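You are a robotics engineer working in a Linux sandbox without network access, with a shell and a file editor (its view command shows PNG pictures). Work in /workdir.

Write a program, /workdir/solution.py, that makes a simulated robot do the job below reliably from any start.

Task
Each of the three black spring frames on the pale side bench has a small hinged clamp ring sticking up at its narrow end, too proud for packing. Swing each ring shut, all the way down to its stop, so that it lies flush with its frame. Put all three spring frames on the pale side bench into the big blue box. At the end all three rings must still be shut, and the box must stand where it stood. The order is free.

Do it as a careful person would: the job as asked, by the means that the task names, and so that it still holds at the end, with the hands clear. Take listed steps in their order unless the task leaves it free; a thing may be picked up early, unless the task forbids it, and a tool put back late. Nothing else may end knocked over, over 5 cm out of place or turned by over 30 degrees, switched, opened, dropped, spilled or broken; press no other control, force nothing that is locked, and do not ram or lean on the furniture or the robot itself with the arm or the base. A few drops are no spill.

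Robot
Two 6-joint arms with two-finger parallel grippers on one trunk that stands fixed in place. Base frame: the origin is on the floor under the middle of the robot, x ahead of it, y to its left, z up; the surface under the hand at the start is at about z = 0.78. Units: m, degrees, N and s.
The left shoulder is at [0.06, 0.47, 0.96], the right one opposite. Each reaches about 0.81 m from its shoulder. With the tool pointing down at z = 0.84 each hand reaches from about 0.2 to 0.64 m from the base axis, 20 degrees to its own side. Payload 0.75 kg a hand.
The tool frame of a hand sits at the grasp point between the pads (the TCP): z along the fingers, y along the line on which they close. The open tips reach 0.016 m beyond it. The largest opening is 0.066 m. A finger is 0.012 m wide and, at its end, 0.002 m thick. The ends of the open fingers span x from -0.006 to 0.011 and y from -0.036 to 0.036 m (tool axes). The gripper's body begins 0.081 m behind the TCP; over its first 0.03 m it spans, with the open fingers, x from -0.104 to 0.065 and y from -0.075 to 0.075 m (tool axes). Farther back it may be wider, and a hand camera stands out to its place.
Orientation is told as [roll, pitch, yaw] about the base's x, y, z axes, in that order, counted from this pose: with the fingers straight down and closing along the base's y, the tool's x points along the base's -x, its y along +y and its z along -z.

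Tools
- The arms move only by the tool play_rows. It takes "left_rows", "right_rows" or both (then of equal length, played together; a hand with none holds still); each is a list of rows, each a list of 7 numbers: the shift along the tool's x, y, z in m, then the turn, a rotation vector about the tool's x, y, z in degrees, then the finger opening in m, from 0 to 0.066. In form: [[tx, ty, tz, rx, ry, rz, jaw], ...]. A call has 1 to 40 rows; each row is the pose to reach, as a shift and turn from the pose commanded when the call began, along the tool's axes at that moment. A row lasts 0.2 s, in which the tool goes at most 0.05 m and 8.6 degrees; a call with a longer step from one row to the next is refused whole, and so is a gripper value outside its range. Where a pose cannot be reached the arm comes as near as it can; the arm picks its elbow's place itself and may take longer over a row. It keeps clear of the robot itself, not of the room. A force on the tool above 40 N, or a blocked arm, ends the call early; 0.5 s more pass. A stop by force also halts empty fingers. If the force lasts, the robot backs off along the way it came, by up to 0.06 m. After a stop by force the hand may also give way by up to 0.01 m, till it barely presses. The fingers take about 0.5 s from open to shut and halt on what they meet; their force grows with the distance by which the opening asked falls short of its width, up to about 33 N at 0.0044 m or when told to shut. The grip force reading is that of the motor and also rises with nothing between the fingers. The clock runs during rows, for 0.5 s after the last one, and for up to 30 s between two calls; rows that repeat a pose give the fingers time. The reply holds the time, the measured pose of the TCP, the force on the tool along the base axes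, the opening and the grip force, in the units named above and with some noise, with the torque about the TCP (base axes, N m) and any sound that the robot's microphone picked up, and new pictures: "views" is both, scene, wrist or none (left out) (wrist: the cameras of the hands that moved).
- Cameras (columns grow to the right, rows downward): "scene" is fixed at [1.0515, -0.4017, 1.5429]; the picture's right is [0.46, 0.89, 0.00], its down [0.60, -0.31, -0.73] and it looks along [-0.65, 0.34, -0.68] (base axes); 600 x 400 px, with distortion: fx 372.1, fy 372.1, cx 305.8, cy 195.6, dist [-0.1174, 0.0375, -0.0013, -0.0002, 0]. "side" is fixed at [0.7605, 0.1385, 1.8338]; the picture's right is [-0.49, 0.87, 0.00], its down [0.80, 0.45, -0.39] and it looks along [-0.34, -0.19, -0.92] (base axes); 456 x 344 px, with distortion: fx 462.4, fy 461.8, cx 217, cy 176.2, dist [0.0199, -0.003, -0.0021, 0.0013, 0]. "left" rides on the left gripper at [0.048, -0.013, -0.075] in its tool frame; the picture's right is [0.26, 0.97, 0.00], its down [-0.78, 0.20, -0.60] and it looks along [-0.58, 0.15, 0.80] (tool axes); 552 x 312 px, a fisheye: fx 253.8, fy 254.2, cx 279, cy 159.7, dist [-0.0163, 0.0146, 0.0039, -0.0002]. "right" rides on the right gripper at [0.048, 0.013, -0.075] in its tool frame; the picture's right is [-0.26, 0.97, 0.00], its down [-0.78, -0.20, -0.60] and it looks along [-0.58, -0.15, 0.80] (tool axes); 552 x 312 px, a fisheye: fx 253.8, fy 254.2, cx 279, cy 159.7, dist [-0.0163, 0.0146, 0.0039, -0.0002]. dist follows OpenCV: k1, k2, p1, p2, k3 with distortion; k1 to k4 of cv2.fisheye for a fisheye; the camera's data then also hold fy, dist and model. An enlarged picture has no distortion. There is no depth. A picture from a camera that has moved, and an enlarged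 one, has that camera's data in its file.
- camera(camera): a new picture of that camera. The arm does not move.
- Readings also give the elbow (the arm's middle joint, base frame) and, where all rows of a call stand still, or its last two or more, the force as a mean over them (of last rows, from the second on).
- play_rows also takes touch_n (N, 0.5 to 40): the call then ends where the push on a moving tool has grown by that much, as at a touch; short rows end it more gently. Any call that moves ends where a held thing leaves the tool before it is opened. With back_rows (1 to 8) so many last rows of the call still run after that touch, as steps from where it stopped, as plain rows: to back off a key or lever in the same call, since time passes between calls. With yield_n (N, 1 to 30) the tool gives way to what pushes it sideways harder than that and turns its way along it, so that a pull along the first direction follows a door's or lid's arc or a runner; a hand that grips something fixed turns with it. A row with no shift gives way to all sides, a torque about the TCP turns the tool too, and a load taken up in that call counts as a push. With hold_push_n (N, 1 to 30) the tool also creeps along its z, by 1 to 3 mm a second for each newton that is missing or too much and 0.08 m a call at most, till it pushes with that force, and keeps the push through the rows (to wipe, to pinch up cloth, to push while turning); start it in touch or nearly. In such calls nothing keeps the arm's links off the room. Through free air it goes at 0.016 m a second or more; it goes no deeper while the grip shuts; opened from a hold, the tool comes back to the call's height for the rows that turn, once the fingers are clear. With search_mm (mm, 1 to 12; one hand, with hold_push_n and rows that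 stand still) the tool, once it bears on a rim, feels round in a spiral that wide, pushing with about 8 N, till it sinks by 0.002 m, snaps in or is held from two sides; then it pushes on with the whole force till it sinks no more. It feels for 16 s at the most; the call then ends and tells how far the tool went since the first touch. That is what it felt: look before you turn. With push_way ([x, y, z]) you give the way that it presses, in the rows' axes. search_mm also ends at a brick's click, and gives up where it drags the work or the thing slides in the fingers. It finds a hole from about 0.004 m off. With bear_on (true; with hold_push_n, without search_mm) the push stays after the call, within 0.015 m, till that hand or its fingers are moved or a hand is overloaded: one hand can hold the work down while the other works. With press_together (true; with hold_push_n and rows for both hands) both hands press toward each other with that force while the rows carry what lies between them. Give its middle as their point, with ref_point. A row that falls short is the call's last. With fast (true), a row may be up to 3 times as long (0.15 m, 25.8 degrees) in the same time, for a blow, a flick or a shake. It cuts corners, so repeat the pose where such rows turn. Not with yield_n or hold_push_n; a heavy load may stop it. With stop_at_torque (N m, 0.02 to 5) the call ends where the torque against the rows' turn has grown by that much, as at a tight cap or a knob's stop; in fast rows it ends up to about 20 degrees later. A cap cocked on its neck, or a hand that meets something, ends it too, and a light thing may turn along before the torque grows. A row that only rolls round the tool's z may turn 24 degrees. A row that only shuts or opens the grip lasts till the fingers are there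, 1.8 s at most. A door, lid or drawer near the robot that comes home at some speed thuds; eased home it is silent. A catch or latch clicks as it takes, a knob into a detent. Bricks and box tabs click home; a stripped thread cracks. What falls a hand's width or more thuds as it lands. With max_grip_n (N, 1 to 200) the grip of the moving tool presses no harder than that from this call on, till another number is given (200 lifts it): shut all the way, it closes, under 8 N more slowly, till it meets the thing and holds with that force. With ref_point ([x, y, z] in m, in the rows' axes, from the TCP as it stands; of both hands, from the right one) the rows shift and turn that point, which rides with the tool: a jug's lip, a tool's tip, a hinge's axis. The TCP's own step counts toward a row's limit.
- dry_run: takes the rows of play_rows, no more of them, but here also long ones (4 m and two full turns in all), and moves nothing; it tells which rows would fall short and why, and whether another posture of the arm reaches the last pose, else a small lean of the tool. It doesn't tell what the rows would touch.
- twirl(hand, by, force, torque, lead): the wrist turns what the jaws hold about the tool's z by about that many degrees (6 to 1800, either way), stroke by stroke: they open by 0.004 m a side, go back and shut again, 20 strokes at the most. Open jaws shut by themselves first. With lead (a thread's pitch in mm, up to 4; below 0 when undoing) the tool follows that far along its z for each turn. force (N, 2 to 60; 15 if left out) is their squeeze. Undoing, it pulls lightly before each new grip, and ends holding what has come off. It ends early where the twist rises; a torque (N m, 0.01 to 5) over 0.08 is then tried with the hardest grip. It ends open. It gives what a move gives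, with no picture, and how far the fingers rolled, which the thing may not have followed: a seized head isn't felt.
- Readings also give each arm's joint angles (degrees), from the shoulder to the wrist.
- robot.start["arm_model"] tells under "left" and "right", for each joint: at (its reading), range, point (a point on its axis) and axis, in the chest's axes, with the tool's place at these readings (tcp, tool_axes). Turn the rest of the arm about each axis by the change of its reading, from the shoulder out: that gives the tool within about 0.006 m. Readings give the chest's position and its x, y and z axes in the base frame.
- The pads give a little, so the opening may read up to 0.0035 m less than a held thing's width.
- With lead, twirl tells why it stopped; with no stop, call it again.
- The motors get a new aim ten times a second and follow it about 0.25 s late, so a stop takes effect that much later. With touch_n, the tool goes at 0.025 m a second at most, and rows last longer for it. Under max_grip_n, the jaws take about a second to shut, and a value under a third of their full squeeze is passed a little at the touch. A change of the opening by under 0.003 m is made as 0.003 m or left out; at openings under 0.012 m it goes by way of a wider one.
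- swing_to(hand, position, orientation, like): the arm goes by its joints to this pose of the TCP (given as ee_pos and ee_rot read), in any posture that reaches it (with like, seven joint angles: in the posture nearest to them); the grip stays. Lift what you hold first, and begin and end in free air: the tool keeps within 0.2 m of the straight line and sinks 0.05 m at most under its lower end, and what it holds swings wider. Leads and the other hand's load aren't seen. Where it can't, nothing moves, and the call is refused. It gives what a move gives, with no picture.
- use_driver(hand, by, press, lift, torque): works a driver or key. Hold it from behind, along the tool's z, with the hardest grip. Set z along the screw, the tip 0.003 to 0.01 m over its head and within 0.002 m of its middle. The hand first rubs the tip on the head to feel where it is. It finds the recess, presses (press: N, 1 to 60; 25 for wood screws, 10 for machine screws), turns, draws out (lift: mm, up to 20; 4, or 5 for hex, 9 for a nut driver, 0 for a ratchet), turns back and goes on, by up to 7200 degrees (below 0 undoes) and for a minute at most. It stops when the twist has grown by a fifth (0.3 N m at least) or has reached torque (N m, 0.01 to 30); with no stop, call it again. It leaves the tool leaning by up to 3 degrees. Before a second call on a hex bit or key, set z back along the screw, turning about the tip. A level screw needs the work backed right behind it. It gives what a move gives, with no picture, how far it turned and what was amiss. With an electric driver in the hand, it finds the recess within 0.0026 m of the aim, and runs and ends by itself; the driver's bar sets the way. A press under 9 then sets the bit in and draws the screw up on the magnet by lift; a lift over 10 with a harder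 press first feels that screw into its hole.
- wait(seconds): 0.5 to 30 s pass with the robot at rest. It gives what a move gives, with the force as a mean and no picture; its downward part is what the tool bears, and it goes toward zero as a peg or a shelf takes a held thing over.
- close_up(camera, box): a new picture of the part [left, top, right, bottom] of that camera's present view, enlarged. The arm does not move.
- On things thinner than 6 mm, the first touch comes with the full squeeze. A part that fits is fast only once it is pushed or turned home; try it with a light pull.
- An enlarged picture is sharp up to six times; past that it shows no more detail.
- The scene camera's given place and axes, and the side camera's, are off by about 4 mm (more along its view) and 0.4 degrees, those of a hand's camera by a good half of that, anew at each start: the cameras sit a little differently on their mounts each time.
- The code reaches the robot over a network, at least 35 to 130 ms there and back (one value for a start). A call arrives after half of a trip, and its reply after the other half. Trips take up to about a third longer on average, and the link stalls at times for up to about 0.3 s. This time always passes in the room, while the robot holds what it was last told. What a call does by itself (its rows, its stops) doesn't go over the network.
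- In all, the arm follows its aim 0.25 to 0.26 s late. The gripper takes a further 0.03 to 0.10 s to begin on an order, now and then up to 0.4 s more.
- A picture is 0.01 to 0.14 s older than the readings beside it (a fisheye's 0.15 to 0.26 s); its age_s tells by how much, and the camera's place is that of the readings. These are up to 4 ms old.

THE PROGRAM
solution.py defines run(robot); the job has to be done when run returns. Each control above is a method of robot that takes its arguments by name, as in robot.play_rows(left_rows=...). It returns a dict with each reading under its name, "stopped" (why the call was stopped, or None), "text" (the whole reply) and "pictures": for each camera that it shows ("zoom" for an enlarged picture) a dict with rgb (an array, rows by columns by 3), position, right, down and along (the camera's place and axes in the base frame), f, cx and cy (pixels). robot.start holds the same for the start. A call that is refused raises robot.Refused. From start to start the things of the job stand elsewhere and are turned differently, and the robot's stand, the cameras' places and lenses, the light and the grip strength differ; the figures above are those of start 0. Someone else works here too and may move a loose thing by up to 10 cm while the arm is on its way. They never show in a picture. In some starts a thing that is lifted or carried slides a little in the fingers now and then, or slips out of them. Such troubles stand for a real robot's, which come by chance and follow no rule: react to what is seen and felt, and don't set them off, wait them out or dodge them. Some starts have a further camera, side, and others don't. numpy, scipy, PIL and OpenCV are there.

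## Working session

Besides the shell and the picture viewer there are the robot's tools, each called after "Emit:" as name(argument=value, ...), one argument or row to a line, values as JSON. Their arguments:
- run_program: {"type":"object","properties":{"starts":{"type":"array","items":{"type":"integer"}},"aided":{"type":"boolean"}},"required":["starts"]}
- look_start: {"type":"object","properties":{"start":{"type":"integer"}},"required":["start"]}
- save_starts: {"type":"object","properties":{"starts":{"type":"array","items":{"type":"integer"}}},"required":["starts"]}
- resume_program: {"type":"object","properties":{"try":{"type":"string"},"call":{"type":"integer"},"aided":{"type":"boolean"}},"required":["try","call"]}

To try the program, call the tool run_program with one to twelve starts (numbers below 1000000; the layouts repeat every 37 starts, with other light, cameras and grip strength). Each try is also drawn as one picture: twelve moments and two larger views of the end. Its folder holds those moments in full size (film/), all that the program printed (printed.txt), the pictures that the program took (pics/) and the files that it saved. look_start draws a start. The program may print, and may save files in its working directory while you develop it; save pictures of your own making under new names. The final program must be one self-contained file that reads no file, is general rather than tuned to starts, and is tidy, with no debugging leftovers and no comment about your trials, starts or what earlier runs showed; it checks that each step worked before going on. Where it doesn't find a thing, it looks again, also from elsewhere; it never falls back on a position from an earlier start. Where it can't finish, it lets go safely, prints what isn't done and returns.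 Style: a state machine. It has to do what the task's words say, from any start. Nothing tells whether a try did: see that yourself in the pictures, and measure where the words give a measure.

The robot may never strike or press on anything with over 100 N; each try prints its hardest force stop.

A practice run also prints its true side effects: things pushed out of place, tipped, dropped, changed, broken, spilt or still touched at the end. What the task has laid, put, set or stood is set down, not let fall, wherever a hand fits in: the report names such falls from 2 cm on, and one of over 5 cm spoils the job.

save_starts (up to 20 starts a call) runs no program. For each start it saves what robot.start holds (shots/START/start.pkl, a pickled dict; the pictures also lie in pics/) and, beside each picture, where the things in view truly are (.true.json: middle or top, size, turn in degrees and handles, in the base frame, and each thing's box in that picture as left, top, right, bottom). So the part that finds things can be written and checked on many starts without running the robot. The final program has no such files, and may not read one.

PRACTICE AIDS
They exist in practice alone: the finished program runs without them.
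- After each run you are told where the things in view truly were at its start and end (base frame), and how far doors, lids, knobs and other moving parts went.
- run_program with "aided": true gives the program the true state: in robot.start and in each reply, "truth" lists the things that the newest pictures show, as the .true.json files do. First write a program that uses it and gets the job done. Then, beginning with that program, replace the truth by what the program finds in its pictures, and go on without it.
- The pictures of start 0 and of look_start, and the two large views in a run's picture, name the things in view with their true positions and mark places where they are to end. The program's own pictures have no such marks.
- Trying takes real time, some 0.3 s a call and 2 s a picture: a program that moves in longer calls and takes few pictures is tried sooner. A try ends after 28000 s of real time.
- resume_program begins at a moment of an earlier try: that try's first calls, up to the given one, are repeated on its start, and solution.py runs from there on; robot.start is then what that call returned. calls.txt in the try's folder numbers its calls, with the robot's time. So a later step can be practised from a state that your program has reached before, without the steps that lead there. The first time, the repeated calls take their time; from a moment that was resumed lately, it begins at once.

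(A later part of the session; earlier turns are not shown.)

```bash
cd /workdir && cat src/e_control.py src/f_room.py src/g_plan.py
```

```text
# ---------------------------------------------------------------- driving an arm

ROW_SHIFT, ROW_TURN, ROWS_PER_CALL = 0.046, 8.0, 40


def steps_between(a, b, shift, angle):
    distance, turned = gap(a, b)
    count = int(max(1, np.ceil(distance / shift), np.ceil(turned / angle)))
    return [blend(a, b, k / count) for k in range(1, count + 1)]


def stretched(joints):
    """Then friction alone can read as a force that stops the arm, above all while the shoulder lifts slowly."""
    return joints[2] < JOINT_LOW[2] + 3


class Arm:
    """Drives one arm along joint paths, leading each joint by as much as friction holds it back."""

    def __init__(self, robot, name, survey):
        self.robot, self.name, self.survey, self.reading = robot, name, survey, robot.start
        self.side = 1 if name == "left" else -1
        self.index = survey.enter(ARM_ERRORS)
        self.model = robot.start["arm_model"][name], np.array(robot.start["chest position"])
        self.as_read = Linkage(*self.model)
        self.command, self.jaw = self.read_tool, OPEN
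        self.held = None        # the pose of a held frame in the tool's axes
        self.mount = inverse(self.read_tool) @ View(robot.start["pictures"][name]).pose
        self.rest = self.as_read.solve(pose((0.3, self.as_read.shoulder[1], 1.16), TOOL_DOWN))
        self.way = np.ones(6, int)
        self.learnt = np.zeros((2, 6))

    def read(self, what):
        return self.reading[f"{self.name}_{what}"]

    @property
    def read_tool(self):
        return pose(self.read("ee_pos"), turn("xyz", self.read("ee_rot")) @ TOOL_DOWN)

    @property
    def joints(self):
        return self.as_read.solve(self.read_tool)

    @property
    def linkage(self):
        return Linkage(*self.model, self.survey.state[self.index[:6]])

    @property
    def tool(self):
        """Where the tool truly is, as far as the survey knows."""
        return self.linkage.tool(self.joints)

    def look(self):
        reply = self.robot.camera(camera=self.name)
        note("     T", reply.get("t"), true_things(reply))
        return HandView(reply["pictures"][self.name], self)

    def reach(self, joints):
        return np.linalg.norm(apply(self.as_read.tool(joints), (0, 0, -0.1))[:2] - self.as_read.shoulder[:2])

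    def lags(self, joints):
        """Where the joints come to rest beside their command, after falling and after rising in angle."""
        reach = self.reach(joints)
        friction = np.array([(0.2, 0.35 + 4.2 * reach, 0.85, 0.17, 0.25, 0.18),
                             (-0.15, 1.4 * reach - 0.46, -0.05, -0.19, -0.2, -0.16)])
        sag = np.array([(0, 2.0 * reach, 0.1, 0, 0, 0), (0, 0.8 * reach, 0.1, 0, 0, 0)])
        return friction + sag * (self.held is not None) + self.learnt

    def swing(self, joints):
        """Goes to these joints by an absolute command, so that the commanded pose is known afterwards."""
        self.command = self.as_read.tool(joints - self.lags(joints).mean(axis=0))
        angles = Rotation.from_matrix(self.command[:3, :3] @ TOOL_DOWN).as_euler("xyz", degrees=True)
        for _ in range(3):
            self.reading = self.robot.swing_to(hand=self.name, position=self.command[:3, 3].tolist(),
                                               orientation=angles.tolist(), like=list(self.read("joint angles")))
            if not self.reading["stopped"]:
                return
            note("SWINGSTOP", self.reading["t"], self.reading["stopped"])

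    def play(self, commands):
        """Sends these commanded poses as rows; tells why they were stopped, if they were."""
        for first in range(0, len(commands), ROWS_PER_CALL):
            batch = commands[first:first + ROWS_PER_CALL]
            moves = [inverse(self.command) @ command for command in batch]
            rows = [[*move[:3, 3].tolist(), *rotation_vector(move[:3, :3]).tolist(), self.jaw] for move in moves]
            self.reading = self.robot.play_rows(**{f"{self.name}_rows": rows})
            self.command = batch[-1]
            if reason := self.reading["stopped"]:
                note("STOP", self.reading["t"], reason, self.read("contact_force"), self.joints, self.way)
                self.swing(self.joints)
                return reason
        return None

    def leading(self, path):
        """The commands that take the joints along a path, and hold them at its end."""
        commands, turning_point = [self.command], self.joints
        for joints in path:
            moved = np.abs(joints - turning_point) > 0.1
            self.way = np.where(moved, joints > turning_point, self.way)
            turning_point = np.where(moved, joints, turning_point)
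            command = self.as_read.tool(joints - self.lags(joints)[self.way, range(6)])
            commands += steps_between(commands[-1], command, ROW_SHIFT, ROW_TURN)
        return commands[1:] + commands[-1:]

    def follow(self, path):
        """One row for each set of joints in the path; tells whether nothing but friction stopped them."""
        for _ in range(4):
            reason = self.play(self.leading(path))
            if not reason or "force" not in reason or self.joints[2] > LIFTING_LOW[2]:
                return not reason
            if self.miss(path[-1]) < 8 * MM:
                return True
            ahead = path[np.argmin(span(self.joints, path)):]
            path = ahead[(len(ahead) - 1) % 2::2]
        return False

    def miss(self, joints):
        return gap(self.read_tool, self.as_read.tool(joints))[0]

    def learn(self, joints):
        """Takes in by how much a move through free air has missed these joints."""
        note("   lag", self.name, int(self.held is not None), self.way, self.joints, self.joints - joints + self.learnt[self.way, range(6)], "miss", (self.read_tool - self.as_read.tool(joints))[:3, 3] / MM, self.read("contact_force"))
        self.learnt[self.way, range(6)] += 0.7 * np.clip(self.joints - joints, -1, 1)

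    def settle(self, joints, tolerance):
        """Works off what is left of the way to these joints, in free air."""
        for _ in range(3):
            self.learn(joints)
            if self.miss(joints) < tolerance or stretched(joints) or not self.follow(joints[None]):
                return

    def setting(self, place, least=-np.inf, most=np.inf):
        """The joints that put the held frame there, in a stretched arm with the shoulder's angle limited."""
        joints = self.linkage.solve(place @ inverse(self.held))
        if not stretched(joints):
            return joints
        return self.linkage.with_shoulder(joints, np.clip(joints[1], least, most), self.held[:3, 3])

    def grip(self, jaw):
        self.jaw = jaw
        self.play([self.command])

    def line(self, tools, step):
        """The joint path along straight lines from here through these tool poses."""
        corners = [self.tool, *tools]
        poses = [tool for a, b in zip(corners, corners[1:]) for tool in steps_between(a, b, step, 5)]
        return self.linkage.solve(np.array(poses))


# ---------------------------------------------------------------- keeping clear

def cuboid_edges(low, high, spacing):
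    corners = np.array(list(itertools.product(*zip(low, high))), float)
    edges = [polyline(corners[[i, i | bit]], spacing) for i in range(8) for bit in (1, 2, 4) if not i & bit]
    return np.unique(np.vstack(edges), axis=0)


def hand_shape():
    finger = np.array([[2, 35, 12, 5], [6, 37, 0, 6], [11, 39, -15, 7], [16, 42, -32, 8],
                       [21, 44, -50, 10], [18, 45, -66, 10]]) * MM
    fingers = np.vstack([finger * (x, y, 1, 1) for x in (-1, 1) for y in (-1, 1)])
    rail = spheres(cuboid_edges((-24, -71, -97), (24, 71, -79), 15), 5)
    housing = spheres(cuboid_edges((-99, -17, -130), (-62, 17, -87), 20), 7)
    others = np.array([[53, -14, -82, 12], [53, 14, -82, 12], [0, 0, -116, 27]]) * MM
    return np.vstack([fingers, rail, housing, others])


def link_shape(start, end, half_width, radius):
    return np.vstack([spheres(polyline([(0, y, start), (0, y, end)], 14), radius) for y in (-half_width, half_width)])


def coarse_frame():
    """A few large spheres: those that make the frame's outline from above, and all."""
    outline = np.vstack([spheres(np.c_[SPRINGS / MM, np.full(4, 35)], 23.5),
                         spheres(polyline([(-29, 14, 74), (29, 14, 74)], 20), 14),
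                         spheres([(0, 40, 74), (-25, -30, 66), (25, -30, 66), (-18, -64, 60), (18, -64, 60)], 10)])
    ends = [spheres(np.c_[SPRINGS / MM, np.full(4, z)], radius) for z, radius in ((9, 9), (22, 22), (58, 10))]
    return outline, np.vstack([outline, *ends])


HAND = hand_shape()
OUTLINE, LOAD = coarse_frame()
WRIST = link_shape(10, 62, 13, 17)
FOREARM = np.vstack([link_shape(0, -90, 10, 20), spheres(polyline([(0, 0, -110), (0, 0, -260)], 25), 32)])


def cuboid_distance(points, low, high):
    beyond = np.maximum(np.subtract(low, points), points - high)
    return np.linalg.norm(np.maximum(beyond, 0), axis=-1) + np.minimum(beyond.max(axis=-1), 0)


def wall_distance(points):
    """From points in the box's own axes to its walls."""
    sideways = np.maximum(cuboid_distance(points[..., :2], -BOX_OUTER, BOX_OUTER),
                          np.min(BOX_INNER - np.abs(points[..., :2]), axis=-1))
    over = points[..., 2] - BOX_RIM
    return np.hypot(np.maximum(sideways, 0), np.maximum(over, 0)) + np.minimum(np.maximum(sideways, over), 0)


FIELD_CELL, FIELD_LOW, FIELD_HIGH = 0.004, np.array([-0.14, -0.14, -0.06]), np.array([0.14, 0.14, 0.16])
SLAB = (-0.3, -0.61, 0.7), (0.185, 0.61, 0.838)
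POST = (-0.3, -0.08, 0.7), (0.08, 0.08, 1.9)
FAR = 0.2


def frame_field():
    axes = (np.arange(a, b + FIELD_CELL / 2, FIELD_CELL) for a, b in zip(FIELD_LOW, FIELD_HIGH))
    grid = np.stack(np.meshgrid(*axes, indexing="ij"), axis=-1)
    field = np.full(grid.shape[:3], FAR)
    for *centre, radius in LOAD:
        field = np.minimum(field, np.linalg.norm(grid - centre, axis=-1) - radius)
    return field


FIELD = frame_field()
FOOTPRINT = FIELD.min(axis=2)


def look_up(field, points):
    """Distances from a frame for points in its axes, in space or (with FOOTPRINT) seen from above."""
    cells = (points - FIELD_LOW)[..., :field.ndim] / FIELD_CELL
    near = np.all((cells > 0) & (cells < np.subtract(field.shape, 1)), axis=-1)
    distance = np.full(near.shape, FAR)
    distance[near] = map_coordinates(field, cells[near].T, order=1)
    return distance


def spacing(place, others):
    """The gaps, seen from above, between a frame and each of an array of others."""
    return np.min(look_up(FOOTPRINT, apply(inverse(place) @ others, OUTLINE[:, :3])) - OUTLINE[:, 3], axis=-1)


class Room:
    """What one arm has to keep clear of."""

    def __init__(self, arm, box, frames, width, low=JOINT_LOW):
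        self.linkage, self.side, self.width, self.low = arm.linkage, arm.side, width, low
        self.to_box = inverse(box)
        self.to_frames = [inverse(frame.place) for frame in frames]
        self.rings = [apply(frame.place, (0, 0.016, 0.095)) for frame in frames if not frame.shut]

    def distance(self, points):
        in_box = apply(self.to_box, points)
        x, y, z = np.moveaxis(points, -1, 0)
        beside_box = cuboid_distance(in_box[..., :2], -BOX_OUTER, BOX_OUTER)
        unexplored = np.maximum(np.maximum(0.58 - x, 0.1 - beside_box), z - 1.02)
        other_arm = np.maximum(self.side * y + 0.37, 1.1 - z)
        near = [wall_distance(in_box), cuboid_distance(points, *SLAB), cuboid_distance(points, *POST),
                self.width - np.abs(y), unexplored, other_arm]
        near += [look_up(FIELD, apply(to_frame, points)) for to_frame in self.to_frames]
        near += [np.linalg.norm(points - ring, axis=-1) - 0.018 for ring in self.rings]
        return np.min(near, axis=0)

    def spheres(self, joints, held=None):
        links, shapes = list(self.linkage.chain(joints)), [FOREARM, WRIST, HAND]
        if held is not None:
            links.append(links[-1] @ held)
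            shapes.append(LOAD)
        points = [apply(link, shape[:, :3]) for link, shape in zip(links, shapes)]
        return np.concatenate(points, axis=-2), np.vstack(shapes)[:, 3]

    def clearance(self, joints, held=None, floor=BENCH_Z):
        points, radii = self.spheres(joints, held)
        return np.min(np.minimum(self.distance(points), points[..., 2] - floor) - radii, axis=-1)

    def ease(self, tools):
        """For each pose of the tool the margin that is left, of room and of reach; below 0 if none."""
        joints = self.linkage.solve(tools)
        ok = slack(joints, self.low) > 0
        ease, joints = np.full(ok.shape, -1.0), joints[ok]
        reach = np.minimum(5 + 1.5 * slack(joints, self.low), 0.35 * joints[:, 2] - 3) * MM
        ease[ok] = np.minimum(self.clearance(joints), reach)
        return ease


# ---------------------------------------------------------------- finding a way

JOINT_LEVERS = np.array([8, 8, 6, 3, 3, 1.7]) * MM


def span(a, b):
    """About how far the hand moves between two sets of joints."""
    return np.linalg.norm((b - a) * JOINT_LEVERS, axis=-1)


def resampled(path, step):
    gone = np.cumsum(np.r_[0, span(path[:-1], path[1:]) + 1e-9])
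    marks = np.linspace(0, gone[-1], int(gone[-1] / step) + 3)
    return np.transpose([np.interp(marks, gone, column) for column in path.T])


def relax(room, path, held):
    """One step that shortens a path while pushing it off obstacles and keeping the load level."""
    gone = np.cumsum(np.r_[0, span(path[:-1], path[1:])])
    floor = BENCH_Z + np.minimum(0.6 * np.minimum(gone, gone[-1] - gone), 0.1)
    variants = path + np.vstack([np.zeros(6), 0.05 * np.eye(6)])[:, None]
    points, radii = room.spheres(variants, held)
    nearest = np.argsort(np.minimum(room.distance(points[0]), points[0, ..., 2] - floor[:, None]) - radii)[:, :10]
    points = np.take_along_axis(points, nearest[None, ..., None], axis=2)
    gaps = np.minimum(room.distance(points), points[..., 2] - floor[:, None]) - radii[nearest]
    strains = [0.006 * np.exp((0.015 - np.maximum(gaps, 0)) / 0.009) * (1 - np.minimum(gaps, 0) / 0.009),
               0.01 * np.maximum(np.maximum(STRETCHED_LOW + 3 - variants, variants - JOINT_HIGH + 2), 0)]
    if held is not None:
        strains.append(0.08 * (room.linkage.tool(variants) @ held)[..., :2, 2])
    strains = np.concatenate(strains, axis=-1)
    slopes = np.moveaxis(strains[1:] - strains[0], 0, 1) / 0.05
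    inner = len(path) - 2
    tension = np.kron(2.05 * np.eye(inner) - np.eye(inner, k=1) - np.eye(inner, k=-1), np.diag(JOINT_LEVERS ** 2))
    firmness = tension + block_diag(*(slopes @ np.swapaxes(slopes, 1, 2))[1:-1])
    pull = (slopes @ strains[0, ..., None])[1:-1, :, 0] - np.diff(path, 2, axis=0) * JOINT_LEVERS ** 2
    step = np.linalg.solve(firmness, pull.ravel()).reshape(-1, 6)
    step /= np.maximum(span(0, step) / 0.012, 1)[:, None]
    return resampled(path - np.pad(step, ((1, 1), (0, 0))), 0.014)


def find_way(room, start, goal, held):
    """Joints row by row along a roomy path, slower where it is tight; None if there is no path."""
    ends = np.array([start, goal])
    least = min(2 * MM, room.clearance(ends, held).min() - 2 * MM)
    lowest = room.spheres(ends, held)[0][..., 2].min(axis=1) - BENCH_Z
    drafts = []
    for level in (0.03, 0.07, 0.12, 0.17, 0.22, 0.28):
        out, back = (room.linkage.solve(pose(np.linspace((0, 0, 0), (0, 0, max(level - low, 0)), 5)) @ tool)
                     for tool, low in zip(room.linkage.tool(ends), lowest))
        corners = np.vstack([start, np.clip(np.vstack([out[1:], back[:0:-1]]), STRETCHED_LOW, JOINT_HIGH), goal])
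        draft = resampled(corners, 0.014)
        drafts.append((np.maximum(least - room.clearance(draft, held), 0).sum() + 0.02 * level, draft))
    for _, path in sorted(drafts, key=lambda entry: entry[0])[:3]:
        for _ in range(25):
            path = relax(room, path, held)
        path = resampled(path, 0.003)
        clearance = room.clearance(path, held)
        if clearance.min() > least:
            steps = np.clip(0.8 * clearance, *((0.009, 0.04) if held is None else (0.006, 0.028)))
            return paced(path, room.linkage.tool(path), steps)
    return None


def paced(path, tools, steps):
    """Those joints of a fine path between which the hand moves by these steps, and less near the ends."""
    moves = np.linalg.norm(np.diff(apply(tools, HAND[::8, :3]), axis=0), axis=-1).max(axis=1)
    gone = np.cumsum(np.r_[0, moves + 1e-9])
    steps = np.minimum(steps, 0.008 + 0.5 * np.minimum(gone, gone[-1] - gone))
    rows = np.cumsum(np.diff(gone, prepend=0) / steps)
    return path[np.searchsorted(rows, np.linspace(0, rows[-1], int(rows[-1]) + 2)[1:])]


# ---------------------------------------------------------------- choosing places and grasps

HOVER = 0.03
STACK = 0.069
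LEAST, ENOUGH, PLENTY = -3 * MM, 6 * MM, 12 * MM


def leaning(tilt, facing):
    """The tool's axes in a frame's: closing along the hinge, leaning toward the wide end by tilt."""
    return turn("x", tilt) @ turn("z", 90 * facing) @ TOOL_DOWN


def grasp(tilt, facing=1):
    """The tool in a frame's axes, across both rails, with the pads near enough the balance point to hold."""
    y, z = (-21, 70) if tilt > 20 else (-10.5, 73.5)
    return pose((0, y * MM, z * MM), leaning(tilt, facing))


GRASPS = np.array([grasp(tilt) for tilt in (0, 12, 22, 30, 36, 41, 46, 50, -8)] + [grasp(0, -1), grasp(-8, -1)])
RING_TILTS = np.repeat([0, 12, -12, 24], 2)
RING_STANCES = [leaning(tilt, facing) for tilt, facing in zip(RING_TILTS, itertools.cycle((1, -1)))]
RING_EDGE = np.array([0, 36.5, 9.3]) * MM       # the far upper edge of the shut ring, from the pivot
RING_HOVER = 0.022
FINGERTIP = np.array([0, 0, 0.016])


def over_ring(stance, angles, height):
    """Tool poses, in a frame's axes, with the fingertips so high over the ring's edge at these angles."""
    edges = PIVOT + about(0, np.radians(angles)) @ RING_EDGE
    return pose(edges + (0, -2 * MM, height) - stance @ FINGERTIP, stance)


def grasp_ease(rooms, places, grasps=GRASPS):
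    """Margins, by place, arm and grasp, for coming down to a frame from the hover."""
    tools, eases = places[..., None, :, :] @ grasps, []
    for room in rooms:
        ease = room.ease(tools)
        free = ease > LEAST
        ease[free] = np.minimum(ease[free], room.ease(raised(tools[free], HOVER)))
        eases.append(np.minimum(ease, PLENTY))
    return np.stack(eases, axis=-2)


def ring_ease(rooms, places, angle):
    """Margins, by place, arm and stance, for shutting a ring that stands at this angle.
    Leaning fingertips start a raised ring best, upright ones seat a lowered ring best."""
    key_poses = [(over_ring(stance, RING_UP, RING_HOVER), *over_ring(stance, (RING_UP, 0), -5 * MM))
                 for stance in RING_STANCES]
    tools = places[..., None, None, :, :] @ np.array(key_poses)
    ease = np.stack([room.ease(tools).min(axis=-1) for room in rooms], axis=-2)
    return np.minimum(ease, PLENTY - 0.1 * MM * np.abs(RING_TILTS - (10 if angle > 60 else 1)))


def best_of(ease):
    return ease.max(axis=(-2, -1))


def where_best(values):
    return np.unravel_index(np.argmax(values), values.shape)


def floor_places(rooms, box, boxed, grasps, rng):
    """Free poses on the box's floor, with their margins by place, arm and grasp."""
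    x, y, yaw = np.meshgrid(np.arange(-126, 127, 6) * MM, np.arange(-54, 55, 6) * MM, np.arange(0, 360, 10))
    places = rng.permutation(upright(x.ravel(), y.ravel(), yaw.ravel(), BOX_FLOOR))
    gaps = np.min(BOX_INNER - np.abs(apply(places, OUTLINE[:4, :3])[..., :2]), axis=(1, 2)) - OUTLINE[0, 3]
    places, gaps = box @ places[gaps > 0], gaps[gaps > 0]
    for frame in boxed:
        gaps = np.minimum(gaps, spacing(frame.place, places))
    places, gaps = places[gaps > LEAST], gaps[gaps > LEAST]
    ease = np.full((len(places), len(rooms), len(grasps)), -1.0)
    for first in range(0, len(places), 300):
        part = slice(first, first + 300)
        ease[part] = np.minimum(grasp_ease(rooms, places[part], grasps), gaps[part, None, None])
        if np.sum(best_of(ease) > ENOUGH) > 700:
            break
    kept = np.argsort(-best_of(ease))[:min(1600, np.sum(best_of(ease) > LEAST))]
    return places[kept], ease[kept]


def room_for_two_more(places, ease, stack_ease):
    """For each place the best margin left for a second frame on the floor and a third on either."""
    margins, best = np.zeros(len(places)), best_of(ease)
    tools = places @ GRASPS[ease.max(axis=1).argmax(axis=1)]
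    for k, place in enumerate(places):
        others = np.flatnonzero(np.linalg.norm(places[:, :2, 3] - place[:2, 3], axis=1) > 0.11)
        margin = np.min([best[others], spacing(place, places[others]),
                         np.maximum(stack_ease[others], stack_ease[k])], axis=0)
        top = np.argsort(-margin)[:8]
        hand = look_up(FIELD, apply(inverse(place) @ tools[others[top]], HAND[:, :3])) - HAND[:, 3]
        margins[k] = np.minimum(margin[top], hand.min(axis=1)).max(initial=-1.0)
    return margins


def box_places(rooms, box, boxed, later, rng, grasps=GRASPS):
    """Places in the box and their worth, by place, arm and grasp, with so many frames to come later.
    The arms' reach allows two frames on the floor; a third may have to stand on one, feet on caps."""
    places, ease = floor_places(rooms, box, boxed, grasps, rng)
    stacks = raised(np.reshape([frame.place for frame in boxed if frame.bare], (-1, 4, 4)), STACK)
    stack_ease = grasp_ease(rooms, stacks, grasps)
    if not later or not len(places):
        return np.concatenate([places, stacks]), np.concatenate([ease, np.minimum(stack_ease, 0.3 * stack_ease)])
    outlook = np.maximum(best_of(grasp_ease(rooms, raised(places, STACK))), stack_ease.max(initial=-1.0))
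    if later > 1:
        outlook = room_for_two_more(places, ease, outlook)
    return places, 0.9 * np.minimum(ease, np.maximum(outlook, LEAST)[:, None, None]) + 0.1 * ease


def bench_places(ground, box, others, near, rng, count=250):
    """Free poses with all feet on ground that is known to be bench, the nearer the likelier."""
    hull = ConvexHull(ground).equations
    x, y, yaw = rng.uniform((0.24, -0.5, 0), (0.52, 0.5, 360), (12000, 3)).T
    places = upright(x, y, yaw)
    springs = apply(places, OUTLINE[:4, :3])
    inside = np.max(springs[..., :2] @ hull[:, :2].T + hull[:, 2], axis=(1, 2)) < 0.003
    gaps = cuboid_distance(apply(inverse(box), springs)[..., :2], -BOX_OUTER, BOX_OUTER).min(axis=1) - OUTLINE[0, 3]
    for frame in others:
        gaps = np.minimum(gaps, spacing(frame.place, places))
    places = places[inside & (gaps > PLENTY)]
    distance = np.linalg.norm(places[:, :2, 3] - near[:2, 3], axis=1)
    return places[np.argsort((distance + 0.05) * rng.uniform(size=len(places)))[:count]]


def viewpoints(room, mount, aim, distance, marks, side):
    """Postures from which the hand's camera sees a point over the fingers, with fewest marks hidden by the box
    and, if it can be, not from behind the point as told by the direction side."""
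    ray = mount[:3, :3] @ (0, -0.31, 0.95)
    yaw, lean, heading = np.radians([*itertools.product(range(0, 360, 15), (8, 25, 42), range(0, 360, 45))]).T
    axes = about(2, heading) @ about(1, lean) @ about(2, yaw - heading) @ TOOL_DOWN
    axes = axes[(axes @ ray)[:, 2] < (-0.72 if distance < 0.35 else -0.55)]
    cameras = aim - distance * axes @ ray
    joints = room.linkage.solve(pose(cameras - axes @ mount[:3, 3], axes))
    joints, cameras = joints[slack(joints) > 0], cameras[slack(joints) > 0]
    sight_lines = np.linspace(marks, cameras[:, None], 30)
    hidden = np.any(wall_distance(apply(room.to_box, sight_lines)) < 0.003, axis=0).sum(axis=-1)
    flaws = hidden + 0.5 * ((cameras - aim) @ side < 0)
    roomy = room.clearance(joints) > 0.03
    return joints[roomy & (flaws <= flaws[roomy].min(initial=np.inf))]
```

```bash
cd /workdir && cat src/h_job.py
```

```text
# ---------------------------------------------------------------- the job

FRAME_COUNT = 3
MOST_SETBACKS, MOST_TASKS, MOST_PRESSES = 10, 40, 6
SHUT, NEARLY_SHUT = 4.0, 12.0
HELD_WIDTHS, RAILS_WIDTH = (0.03, 0.064), 0.053
BENCH_LOW, BENCH_HIGH = np.array([0.18, -0.62]), np.array([0.7, 0.6])
LOOKOUTS = [(0.33, 0.36), (0.33, -0.36), (0.33, 0.12), (0.33, -0.12),
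            (0.5, 0.42), (0.5, -0.42), (0.24, 0.0), (0.26, 0.46), (0.26, -0.46)]


class Setback(Exception):
    """A step did not work; the state machine backs off and chooses anew."""


@dataclass
class Task:
    frame: Frame
    arm: Arm
    stance: np.ndarray = None       # the tool in the frame's axes
    target: np.ndarray = None       # where the frame is to stand; None to shut its ring
    into_box: bool = False


class Packer:
    """The state machine. Each state is a method that returns the next one."""

    def __init__(self, robot):
        self.robot, self.rng, self.survey = robot, np.random.default_rng(0), Survey()
        self.arms = [Arm(robot, name, self.survey) for name in ("left", "right")]
        self.box, self.watched, self.frames = None, None, []
        self.ground = np.zeros((0, 2))      # points that are known to be bench
        self.task, self.tasks, self.setbacks = None, 0, 0

    @property
    def boxed(self):
        return [frame for frame in self.frames if frame.boxed]

    # -- moving

    def room(self, arm, without=None, low=JOINT_LOW):
        width = np.max(np.abs(self.ground[:, 1]) + 0.09, initial=0.6)
        return Room(arm, self.box.place, [frame for frame in self.frames if frame is not without], width, low)

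    def rooms(self, without=None, low=JOINT_LOW):
        return [self.room(arm, without, low) for arm in self.arms]

    def way(self, arm, start, goal):
        room = self.room(arm, None if arm.held is None else self.task.frame)
        path = find_way(room, start, goal, arm.held)
        if path is None:
            raise Setback("no free way")
        note("  way", arm.name, len(path), "rows, clear", room.clearance(path, arm.held).min() / MM, "elbow", path[:, 2].min())
        return path

    def drive(self, arm, path):
        if not arm.follow(path) or arm.miss(path[-1]) > 0.03:
            raise Setback("the arm was stopped on its way")

    def go(self, arm, joints):
        """Goes to these joints round all that is known, with the other arm at rest."""
        for other in self.arms:
            if other is not arm:
                self.park(other)
        self.drive(arm, self.way(arm, arm.joints, joints))

    def park(self, arm):
        if span(arm.joints, arm.rest) > 0.04:
            self.drive(arm, self.way(arm, arm.joints, arm.rest))

    def glide(self, arm, tools, step, tolerance=None):
        """Goes straight through these poses; with a tolerance, works off the rest in free air."""
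        path = arm.line(tools, step)
        self.drive(arm, path)
        if tolerance:
            arm.settle(path[-1], tolerance)

    def arrival(self, height):
        """The held frame's pose so high over its target, tilted if it has slid and the hand lacks room."""
        arm, target = self.task.arm, self.task.target
        slid = rotation_vector(target[:3, :3] @ (self.task.stance @ arm.held)[:3, :3] @ target[:3, :3].T) * (1, 1, 0)
        shares = np.linspace(0, 1, 6)
        places = np.array([nudged(target, np.r_[0, 0, 0, share * slid]) for share in shares])
        ease = self.room(arm, self.task.frame, STRETCHED_LOW).ease(places @ inverse(arm.held))
        return raised(places[np.argmax(np.minimum(ease, ENOUGH / 2) - shares * MM)], height)

    def way_to_target(self):
        arm = self.task.arm
        return self.way(arm, arm.joints, arm.setting(self.arrival(HOVER), most=arm.setting(self.arrival(0))[1] - 0.6))

    def sink(self, height):
        """Lowers the held frame to this height over its target; tells whether it went freely."""
        arm = self.task.arm
        joints = arm.setting(self.arrival(height), least=arm.joints[1] + 0.2)
        free = arm.follow(np.linspace(arm.joints, joints, int(arm.miss(joints) / 0.005) + 3)[1:])
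        if free and height > 0 and arm.miss(joints) < 8 * MM:
            arm.learn(joints)
        return free

    # -- looking

    def fixed_view(self, camera):
        return View(self.robot.camera(camera=camera)["pictures"][camera])

    def view_of(self, arm, aim, distance, near=None, marks=np.zeros((0, 3)), side=np.zeros(3), unlike=None):
        """A picture of a point, from the fitting posture nearest to the given joints; None if there is none."""
        postures = viewpoints(self.room(arm), arm.mount, aim, distance, marks, side)
        if unlike is not None:
            postures = postures[np.abs(postures[:, 5] - unlike[5]) > 70]
        if not len(postures):
            return None
        self.go(arm, postures[np.argmin(span(arm.joints if near is None else near, postures))])
        return arm.look()

    def inspect(self, arm, frame, near=None):
        """Measures a frame and its ring from near by, and from elsewhere if that fails.
        From the wide end a shut ring looks much like a half open one, so a lowered ring is seen from the other."""
        for distance, unlike in ((0.23, False), (0.3, True)):
            view = self.view_of(arm, apply(frame.place, MIDDLE), distance, near, apply(frame.place, OUTLINE[:, :3]),
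                                frame.place[:3, 1] * (frame.ring < 60), arm.joints if unlike else None)
            if view and (sighting := self.recognise(view, frame, sight_frame(view, frame.place, frame.ring))):
                frame.ring = sighting.ring
                frame.shut &= frame.ring < SHUT or frame.presses >= MOST_PRESSES
                return
        raise Setback("the frame is not where it was")

    def glance(self, arm, frame):
        """Measures where a frame stands from where the hand is; tells whether it was seen."""
        view = arm.look()
        return bool(self.recognise(view, frame, fit_frame(view, frame.place, frame.ring, KNOWN_RING_FIT)))

    def recognise(self, view, frame, sighting):
        """Updates a frame from a sighting at its last place, or else from a search round there."""
        note("  sight", desc(sighting), "| was", desc(Sighting(frame.place, frame.ring)))
        middle = frame.place[:2, 3]
        for sighting in [sighting] if sighting.sure else sight_frames(view, middle - 0.13, middle + 0.13, 2, frame.z):
            if self.frame_at(sighting) in (None, frame) and frame.seen(view, sighting):
                note("   taken", desc(sighting), "surprise", self.survey.surprise, self.survey.state[view.index] * ([1] * 6 + [1000] * 3 + [1] * 3))
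                return sighting
        return None

    def frame_at(self, sighting):
        return next((frame for frame in self.frames if gap(frame.place, sighting.place)[0] < 0.05), None)

    def measure_box(self, view):
        sighting = sight_box(view, self.box.place)
        note("  box", desc(sighting), "| was", desc(Sighting(self.box.place, 0)), sighting.spread is not None and np.sqrt(np.diag(sighting.spread)) * np.repeat([1000, 1], 3))
        firm = sighting.support > 0.6 and np.all(np.diag(sighting.spread) < np.repeat([4 * MM, 1.0], 3) ** 2)
        return firm and self.box.seen(view, sighting)

    def box_shift(self):
        """How the box has moved since it was last watched by the fixed camera; None if it hasn't."""
        camera, place = self.watched
        view = self.fixed_view(camera)
        sighting = sight_box(view, place, STANDING_FIT[:6])
        if sighting.support < 0.4 and (guess := search_box(view)) is not None:
            turned = 180 * (abs(wrap(yaw_of(guess) - yaw_of(place))) > 90)
            sighting = sight_box(view, guess @ upright(0, 0, turned, 0), STANDING_FIT[:6])
        note("  box watch", desc(sighting), "| was", desc(Sighting(place, 0)))
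        shift = upright(*sighting.place[:2, 3], yaw_of(sighting.place)) @ inverse(upright(*place[:2, 3], yaw_of(place)))
        corners = apply(place, np.c_[CORNERS * BOX_OUTER, np.zeros(5)])
        moved = sighting.support > 0.4 and np.linalg.norm(apply(shift, corners) - corners, axis=1).max() > 0.015
        return shift if moved else None

    def holds(self, arm):
        return arm.jaw < OPEN and HELD_WIDTHS[0] < arm.read("gripper_width") < HELD_WIDTHS[1]

    def measure_hold(self):
        """Checks that the frame is in the hand, finds how it sits there, and tells where it is."""
        arm = self.task.arm
        if not self.holds(arm):
            raise Setback("nothing in the hand")
        view = arm.look()
        for pivoted in (0, 15, -15, 30, -30, 45, -45):
            guess = arm.tool @ pose(rotation=turn("y", pivoted)) @ arm.held
            sighting = fit_frame(view, guess, self.task.frame.ring, KNOWN_RING_FIT)
            note("  hold", pivoted, desc(sighting), "in hand", change_between(inverse(self.task.stance), inverse(arm.tool) @ sighting.place) * np.repeat([1000, 1], 3), arm.read("gripper_width") / MM)
            if sighting.sure:
                arm.held = inverse(arm.tool) @ sighting.place
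                break
        return arm.tool @ arm.held

    # -- states: getting to know the bench

    def find_box(self):
        for arm in self.arms:
            arm.swing(arm.rest)
        for camera in ("scene", "side", "left", "right"):
            if camera in self.robot.start["pictures"]:
                view = self.fixed_view(camera)
                guess = search_box(view)
                if guess is not None and (sighting := sight_box(view, guess, STANDING_FIT[:6])).support > 0.4:
                    self.box, self.watched = Thing(self.survey, sighting.place, ROUGH), (camera, sighting.place)
                    return self.find_frames
        raise Setback("the box is not in sight")

    def find_frames(self):
        """Looks the bench over, spot by spot, till all frames are known."""
        last_seen = [self.task.arm.tool[:2, 3]] if self.task else []
        self.task = None
        for spot in np.array(last_seen + LOOKOUTS):
            if len(self.frames) >= FRAME_COUNT:
                break
            arm = self.arms[int(spot[1] < 0)]
            view = self.view_of(arm, np.r_[spot, BENCH_Z], 0.42, np.r_[arm.side * -15, arm.rest[1:]])
            low, high = np.maximum(BENCH_LOW, spot - 0.3), np.minimum(BENCH_HIGH, spot + 0.3)
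            for sighting in sight_frames(view, low, high, FRAME_COUNT) if view else ():
                note("  found", desc(sighting))
                frame = self.frame_at(sighting) or Frame(self.survey, sighting.place)
                if frame.seen(view, sighting) and frame not in self.frames:
                    self.frames.append(frame)
        if len(self.boxed) == len(self.frames) < FRAME_COUNT:
            raise Setback("a frame is not to be found")
        return self.choose if len(self.ground) else self.calibrate

    def calibrate(self):
        """Each hand sees a frame with its wrist turned several ways, and then the box."""
        for arm in self.arms:
            frame = min(self.frames, key=lambda frame: abs(frame.place[1, 3] - 0.25 * arm.side))
            self.task = Task(frame, arm)
            for forearm, wrist in ((30, -110), (0, 0), (-30, 110)):
                self.inspect(arm, frame, np.r_[arm.joints[:3], forearm, arm.joints[4], wrist])
            for distance in (0.55, 0.42):
                view = self.view_of(arm, apply(self.box.place, (0, 0, 0.1)), distance, np.r_[arm.joints[:3], 0, 80, 0])
                if view:
                    self.measure_box(view)
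        self.ground = apply(self.box.place, np.c_[CORNERS * BOX_BASE, np.zeros(5)])[:, :2]
        return self.choose

    # -- states: choosing

    def choose(self):
        self.task, self.tasks = None, self.tasks + 1
        waiting = [frame for frame in self.frames if not frame.boxed]
        if not waiting and len(self.frames) < FRAME_COUNT:
            return self.find_frames
        if not waiting or self.tasks > MOST_TASKS:
            return self.finish
        self.ground = np.vstack([self.ground, *(apply(frame.place, OUTLINE[:4, :3])[:, :2] for frame in waiting)])
        open_rings = [frame for frame in waiting if not frame.shut]
        self.task = self.plan_ring(open_rings) if open_rings else self.plan_packing(waiting)
        if self.task is None:
            raise Setback("no frame can be reached")
        note("TASK", self.task.arm.name, desc(Sighting(self.task.frame.place, self.task.frame.ring)), "tilt", tilt_of(self.task.stance[:3, :3] @ TOOL_DOWN), None if self.task.target is None else desc(Sighting(self.task.target, 0)), self.task.into_box)
        return self.approach

    def plan_ring(self, frames):
        ease = np.array([ring_ease(self.rooms(frame), frame.place, frame.ring) for frame in frames])
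        distance = [[gap(frame.place, arm.tool)[0] for arm in self.arms] for frame in frames]
        k, hand, stance = where_best(ease - 0.004 * np.array(distance)[..., None])
        note("ring ease", ease.max(axis=2).ravel() / MM)
        if ease[k, hand, stance] > ENOUGH / 2:
            return Task(frames[k], self.arms[hand], over_ring(RING_STANCES[stance], RING_UP, RING_HOVER))
        return self.plan_shift(frames, lambda frame, places: best_of(ring_ease(self.rooms(frame), places, frame.ring)))

    def plan_packing(self, frames):
        later = FRAME_COUNT - 1 - len(self.boxed)
        places, worth = box_places(self.rooms(low=STRETCHED_LOW), self.box.place, self.boxed, later, self.rng)
        if worth.max(initial=-1.0) <= LEAST:
            return None
        fitting = worth >= min(worth.max() - 0.1 * abs(worth.max()), 9 * MM)
        ease = np.array([grasp_ease(self.rooms(frame, LIFTING_LOW), frame.place) for frame in frames])
        direct = np.where(fitting & (ease[:, None] > ENOUGH), worth + 0.1 * ease[:, None], -1.0)
        note("packing", len(places), worth.max() / MM, direct.max() / MM, fitting.sum(axis=0).ravel())
        if direct.max() > LEAST:
            k, place, hand, hold = where_best(direct)
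            return Task(frames[k], self.arms[hand], GRASPS[hold], places[place], True)
        return self.plan_shift(frames, lambda frame, spots: best_of(
            np.where(fitting.any(axis=0), grasp_ease(self.rooms(frame, LIFTING_LOW), spots), -1.0)))

    def plan_shift(self, frames, suitability):
        """A move on the bench that brings one of these frames where the next step suits it."""
        best, task = 0.0, None
        for frame in frames:
            others = [other for other in self.frames if other is not frame]
            places = bench_places(self.ground, self.box.place, others, frame.place, self.rng)
            suits = suitability(frame, places)
            places, suits = places[suits > 0], suits[suits > 0]
            lifting = np.maximum(grasp_ease(self.rooms(frame, LIFTING_LOW), frame.place),
                                 0.2 * grasp_ease(self.rooms(frame), frame.place))
            ease = np.minimum(grasp_ease(self.rooms(frame, LIFTING_LOW), places), lifting)
            way = np.linalg.norm(places[:, :2, 3] - frame.place[:2, 3], axis=1)
            worth = np.minimum(ease, suits[:, None, None]) / (1 + 2 * way[:, None, None])
            if worth.max(initial=0.0) > best:
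                place, hand, hold = where_best(worth)
                best, task = worth.max(), Task(frame, self.arms[hand], GRASPS[hold], places[place])
        return task

    # -- states: working on a frame

    def approach(self):
        """Sees the frame from near by, and again from just above it."""
        frame, arm = self.task.frame, self.task.arm
        hover = self.task.stance if self.task.target is None else raised(self.task.stance, 1.5 * HOVER)
        planned = frame.place
        self.inspect(arm, frame, arm.linkage.solve(frame.place @ hover))
        if gap(planned, frame.place)[0] > 0.012 or self.task.into_box and not frame.shut:
            return self.choose
        joints = arm.linkage.solve(frame.place @ hover)
        self.go(arm, joints)
        arm.learn(joints)
        if not self.glance(arm, frame):
            self.inspect(arm, frame)
            self.go(arm, arm.linkage.solve(frame.place @ hover))
        if gap(planned, frame.place)[0] > 0.015:
            return self.choose
        if self.task.target is not None:
            return self.take
        return self.swing_ring if frame.ring > NEARLY_SHUT else self.seat_ring

    def stroke(self, angles, extra_depth):
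        """Leads the shut fingertips along the ring's edge at these angles, pressing on it.
        Tells how high over the shut ring they came to rest."""
        frame, arm, stance = self.task.frame, self.task.arm, self.task.stance[:3, :3]
        planned = frame.place
        arm.grip(0.0)
        self.glide(arm, [planned @ over_ring(stance, angles[0], 0.008)], 0.008, 2 * MM)
        if not self.glance(arm, frame) or gap(planned, frame.place)[0] > 5 * MM:
            raise Setback("the frame has been moved")
        depth = 2 * MM + 0.016 * arm.reach(arm.joints) + extra_depth      # a stretched arm is softer
        arm.follow(arm.line(frame.place @ over_ring(stance, angles, -depth), 0.004))
        tip = apply(inverse(frame.place) @ arm.tool, FINGERTIP) - PIVOT - RING_EDGE
        note("  pressed", angles[0], tip / MM, "depth", depth / MM, arm.read("contact_force"))
        self.glide(arm, [raised(arm.tool, 0.045)], 0.012)
        arm.grip(OPEN)
        self.survey.loosen(frame.index, ROUGH)
        frame.ring, frame.presses = 0.0, frame.presses + 1
        frame.shut = frame.presses >= MOST_PRESSES
        return tip[2]

    def swing_ring(self):
        """Drags the ring round by its top; the push from above keeps the light frame from sliding."""
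        self.stroke(np.linspace(min(self.task.frame.ring, RING_UP), 0, 16), 0.0)
        return self.choose

    def seat_ring(self):
        """Presses the lowered ring straight down, and feels whether it stops flush with the frame."""
        height = self.stroke([0.0], 2 * MM)
        self.task.frame.shut |= -5 * MM < height < 4 * MM
        return self.choose

    def take(self):
        frame, arm, stance = self.task.frame, self.task.arm, self.task.stance
        planned = frame.place
        self.glide(arm, [raised(planned @ stance, 0.024)], 0.008, 2 * MM)
        self.glide(arm, [planned @ stance], 0.006)
        self.survey.loosen(frame.index, ROUGH / 5)
        if not self.glance(arm, frame) or gap(arm.tool, frame.place @ stance)[0] > 6 * MM:
            raise Setback("the fingers did not get round the frame")
        note("  at grasp", (inverse(frame.place) @ arm.tool)[:3, 3] / MM)
        arm.grip(0.0)
        for _ in range(2):
            if arm.read("gripper_width") > RAILS_WIDTH:     # the pads sit on the hinge's discs
                note("  on the discs", arm.read("gripper_width") / MM)
                arm.grip(OPEN)
                self.glide(arm, [pose(-3 * MM * frame.place[:3, 1]) @ arm.tool], 0.003)
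                arm.grip(0.0)
        if not self.holds(arm) or arm.read("gripper_width") > RAILS_WIDTH:
            raise Setback("the fingers did not get hold of the rails")
        arm.held = inverse(stance)
        self.glide(arm, [raised(arm.tool, HOVER)], 0.01)
        self.measure_hold()
        return self.carry if self.task.into_box else self.lower

    def carry(self):
        """Takes the frame as far as it stays higher than the box's rim, and checks hold and box there."""
        arm, path = self.task.arm, self.way_to_target()
        lowest = apply(arm.linkage.tool(path) @ arm.held, LOAD[:, :3])[..., 2].min(axis=1)
        gate = np.flatnonzero(lowest > BENCH_Z + BOX_RIM + 0.015).max(initial=0)
        self.drive(arm, path[:gate + 1])
        arm.learn(path[gate])
        self.measure_hold()
        if (shift := self.box_shift()) is None:
            return self.lower
        self.watched = self.watched[0], shift @ self.watched[1]
        for thing in (self.box, *self.boxed):
            thing.moved_to(shift @ thing.place)
        raise Setback("the box has been moved")

    def lower(self):
        arm, target, path = self.task.arm, self.task.target, self.way_to_target()
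        self.drive(arm, path)
        arm.learn(path[-1])
        self.measure_hold()
        self.sink(0.012)
        for depth in (0.005, 0.012):
            self.sink(-depth)
            place = self.measure_hold()
            note("  down", change_between(target, place) * np.repeat([1000, 1], 3), arm.read("contact_force"))
            if place[2, 3] < target[2, 3] + 3 * MM and tilt_of(place) < 3:
                break
        if place[2, 3] > target[2, 3] + (0.03 if self.task.into_box else 0.012):
            raise Setback("the frame does not come down")
        return self.release

    def release(self):
        frame, arm, target = self.task.frame, self.task.arm, self.task.target
        place = arm.tool @ arm.held
        arm.grip(OPEN)
        arm.held = None
        frame.moved_to(upright(*place[:2, 3], yaw_of(place), target[2, 3]))
        if self.task.into_box:
            self.count_in(frame)
        self.glance(arm, frame)
        clear = arm.line([raised(arm.tool, HOVER)], 0.01)
        self.drive(arm, np.vstack([clear, self.way(arm, clear[-1], arm.rest)]) if self.task.into_box else clear)
        return self.choose

    def count_in(self, frame):
        for other in self.boxed:
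            other.bare &= gap(other.place, raised(frame.place, -STACK))[0] > 0.05
        frame.boxed, frame.bare = True, frame.z < BENCH_Z + STACK

    # -- states: after a setback, and at the end

    def recover(self):
        """A held frame goes back where it came from; else the hand backs off and the frame is sought anew."""
        self.setbacks += 1
        if self.setbacks > MOST_SETBACKS:
            return self.finish
        if self.task is None:
            return self.find_frames if self.box else self.find_box
        frame, arm = self.task.frame, self.task.arm
        if arm.held is not None and self.holds(arm):
            self.task.target, self.task.into_box = frame.place, False
            return self.lower
        if arm.held is not None:
            fell_at = arm.tool @ arm.held
            if np.all(np.abs(apply(inverse(self.box.place) @ fell_at, MIDDLE)[:2]) < BOX_INNER):
                frame.moved_to(upright(*fell_at[:2, 3], yaw_of(fell_at), BENCH_Z + BOX_FLOOR))
                frame.boxed = True
        if frame in self.frames and not frame.boxed:
            self.frames.remove(frame)
        self.back_off(arm)
        return self.find_frames

    def back_off(self, arm):
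        arm.grip(OPEN)
        arm.held = None
        if arm.tool[2, 3] < BENCH_Z + 0.16:
            arm.follow(arm.line([raised(arm.tool, 0.035)], 0.012))

    def finish(self):
        """Lets go of whatever is still held as low as it gets, parks the arms and tells what is not done."""
        for arm in self.arms:
            with suppress(Setback, self.robot.Refused):
                if arm.held is not None:
                    height = (arm.tool @ arm.held)[2, 3] - BENCH_Z
                    for _ in range(int(height / 0.015) + 1):
                        path = arm.line([raised(arm.tool, -0.015)], 0.005)
                        if not arm.follow(path) or arm.miss(path[-1]) > 0.009:
                            break
                if arm.jaw < OPEN:
                    self.back_off(arm)
                if self.box:
                    self.park(arm)
        shut = sum(frame.shut and frame.ring < SHUT for frame in self.frames)
        undone = [f"{FRAME_COUNT - count} {what}" for count, what in
                  ((shut, "ring(s) not seen shut"), (len(self.boxed), "frame(s) not in the box")) if count < FRAME_COUNT]
        if self.box and self.box_shift() is not None:
            undone.append("the box is out of place")
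        print("Not done: " + "; ".join(undone) if undone else "Done: all rings are shut and all frames are in the box.")
        return None


def run(robot):
    packer = Packer(robot)
    state = packer.find_box
    while state:
        note("STATE", state.__name__, max(arm.reading["t"] for arm in packer.arms), clock())
        try:
            state = state()
        except (Setback, robot.Refused) as setback:
            print("Setback:", setback)
            note("SETBACK", setback)
            state = None if state == packer.finish else packer.recover
```

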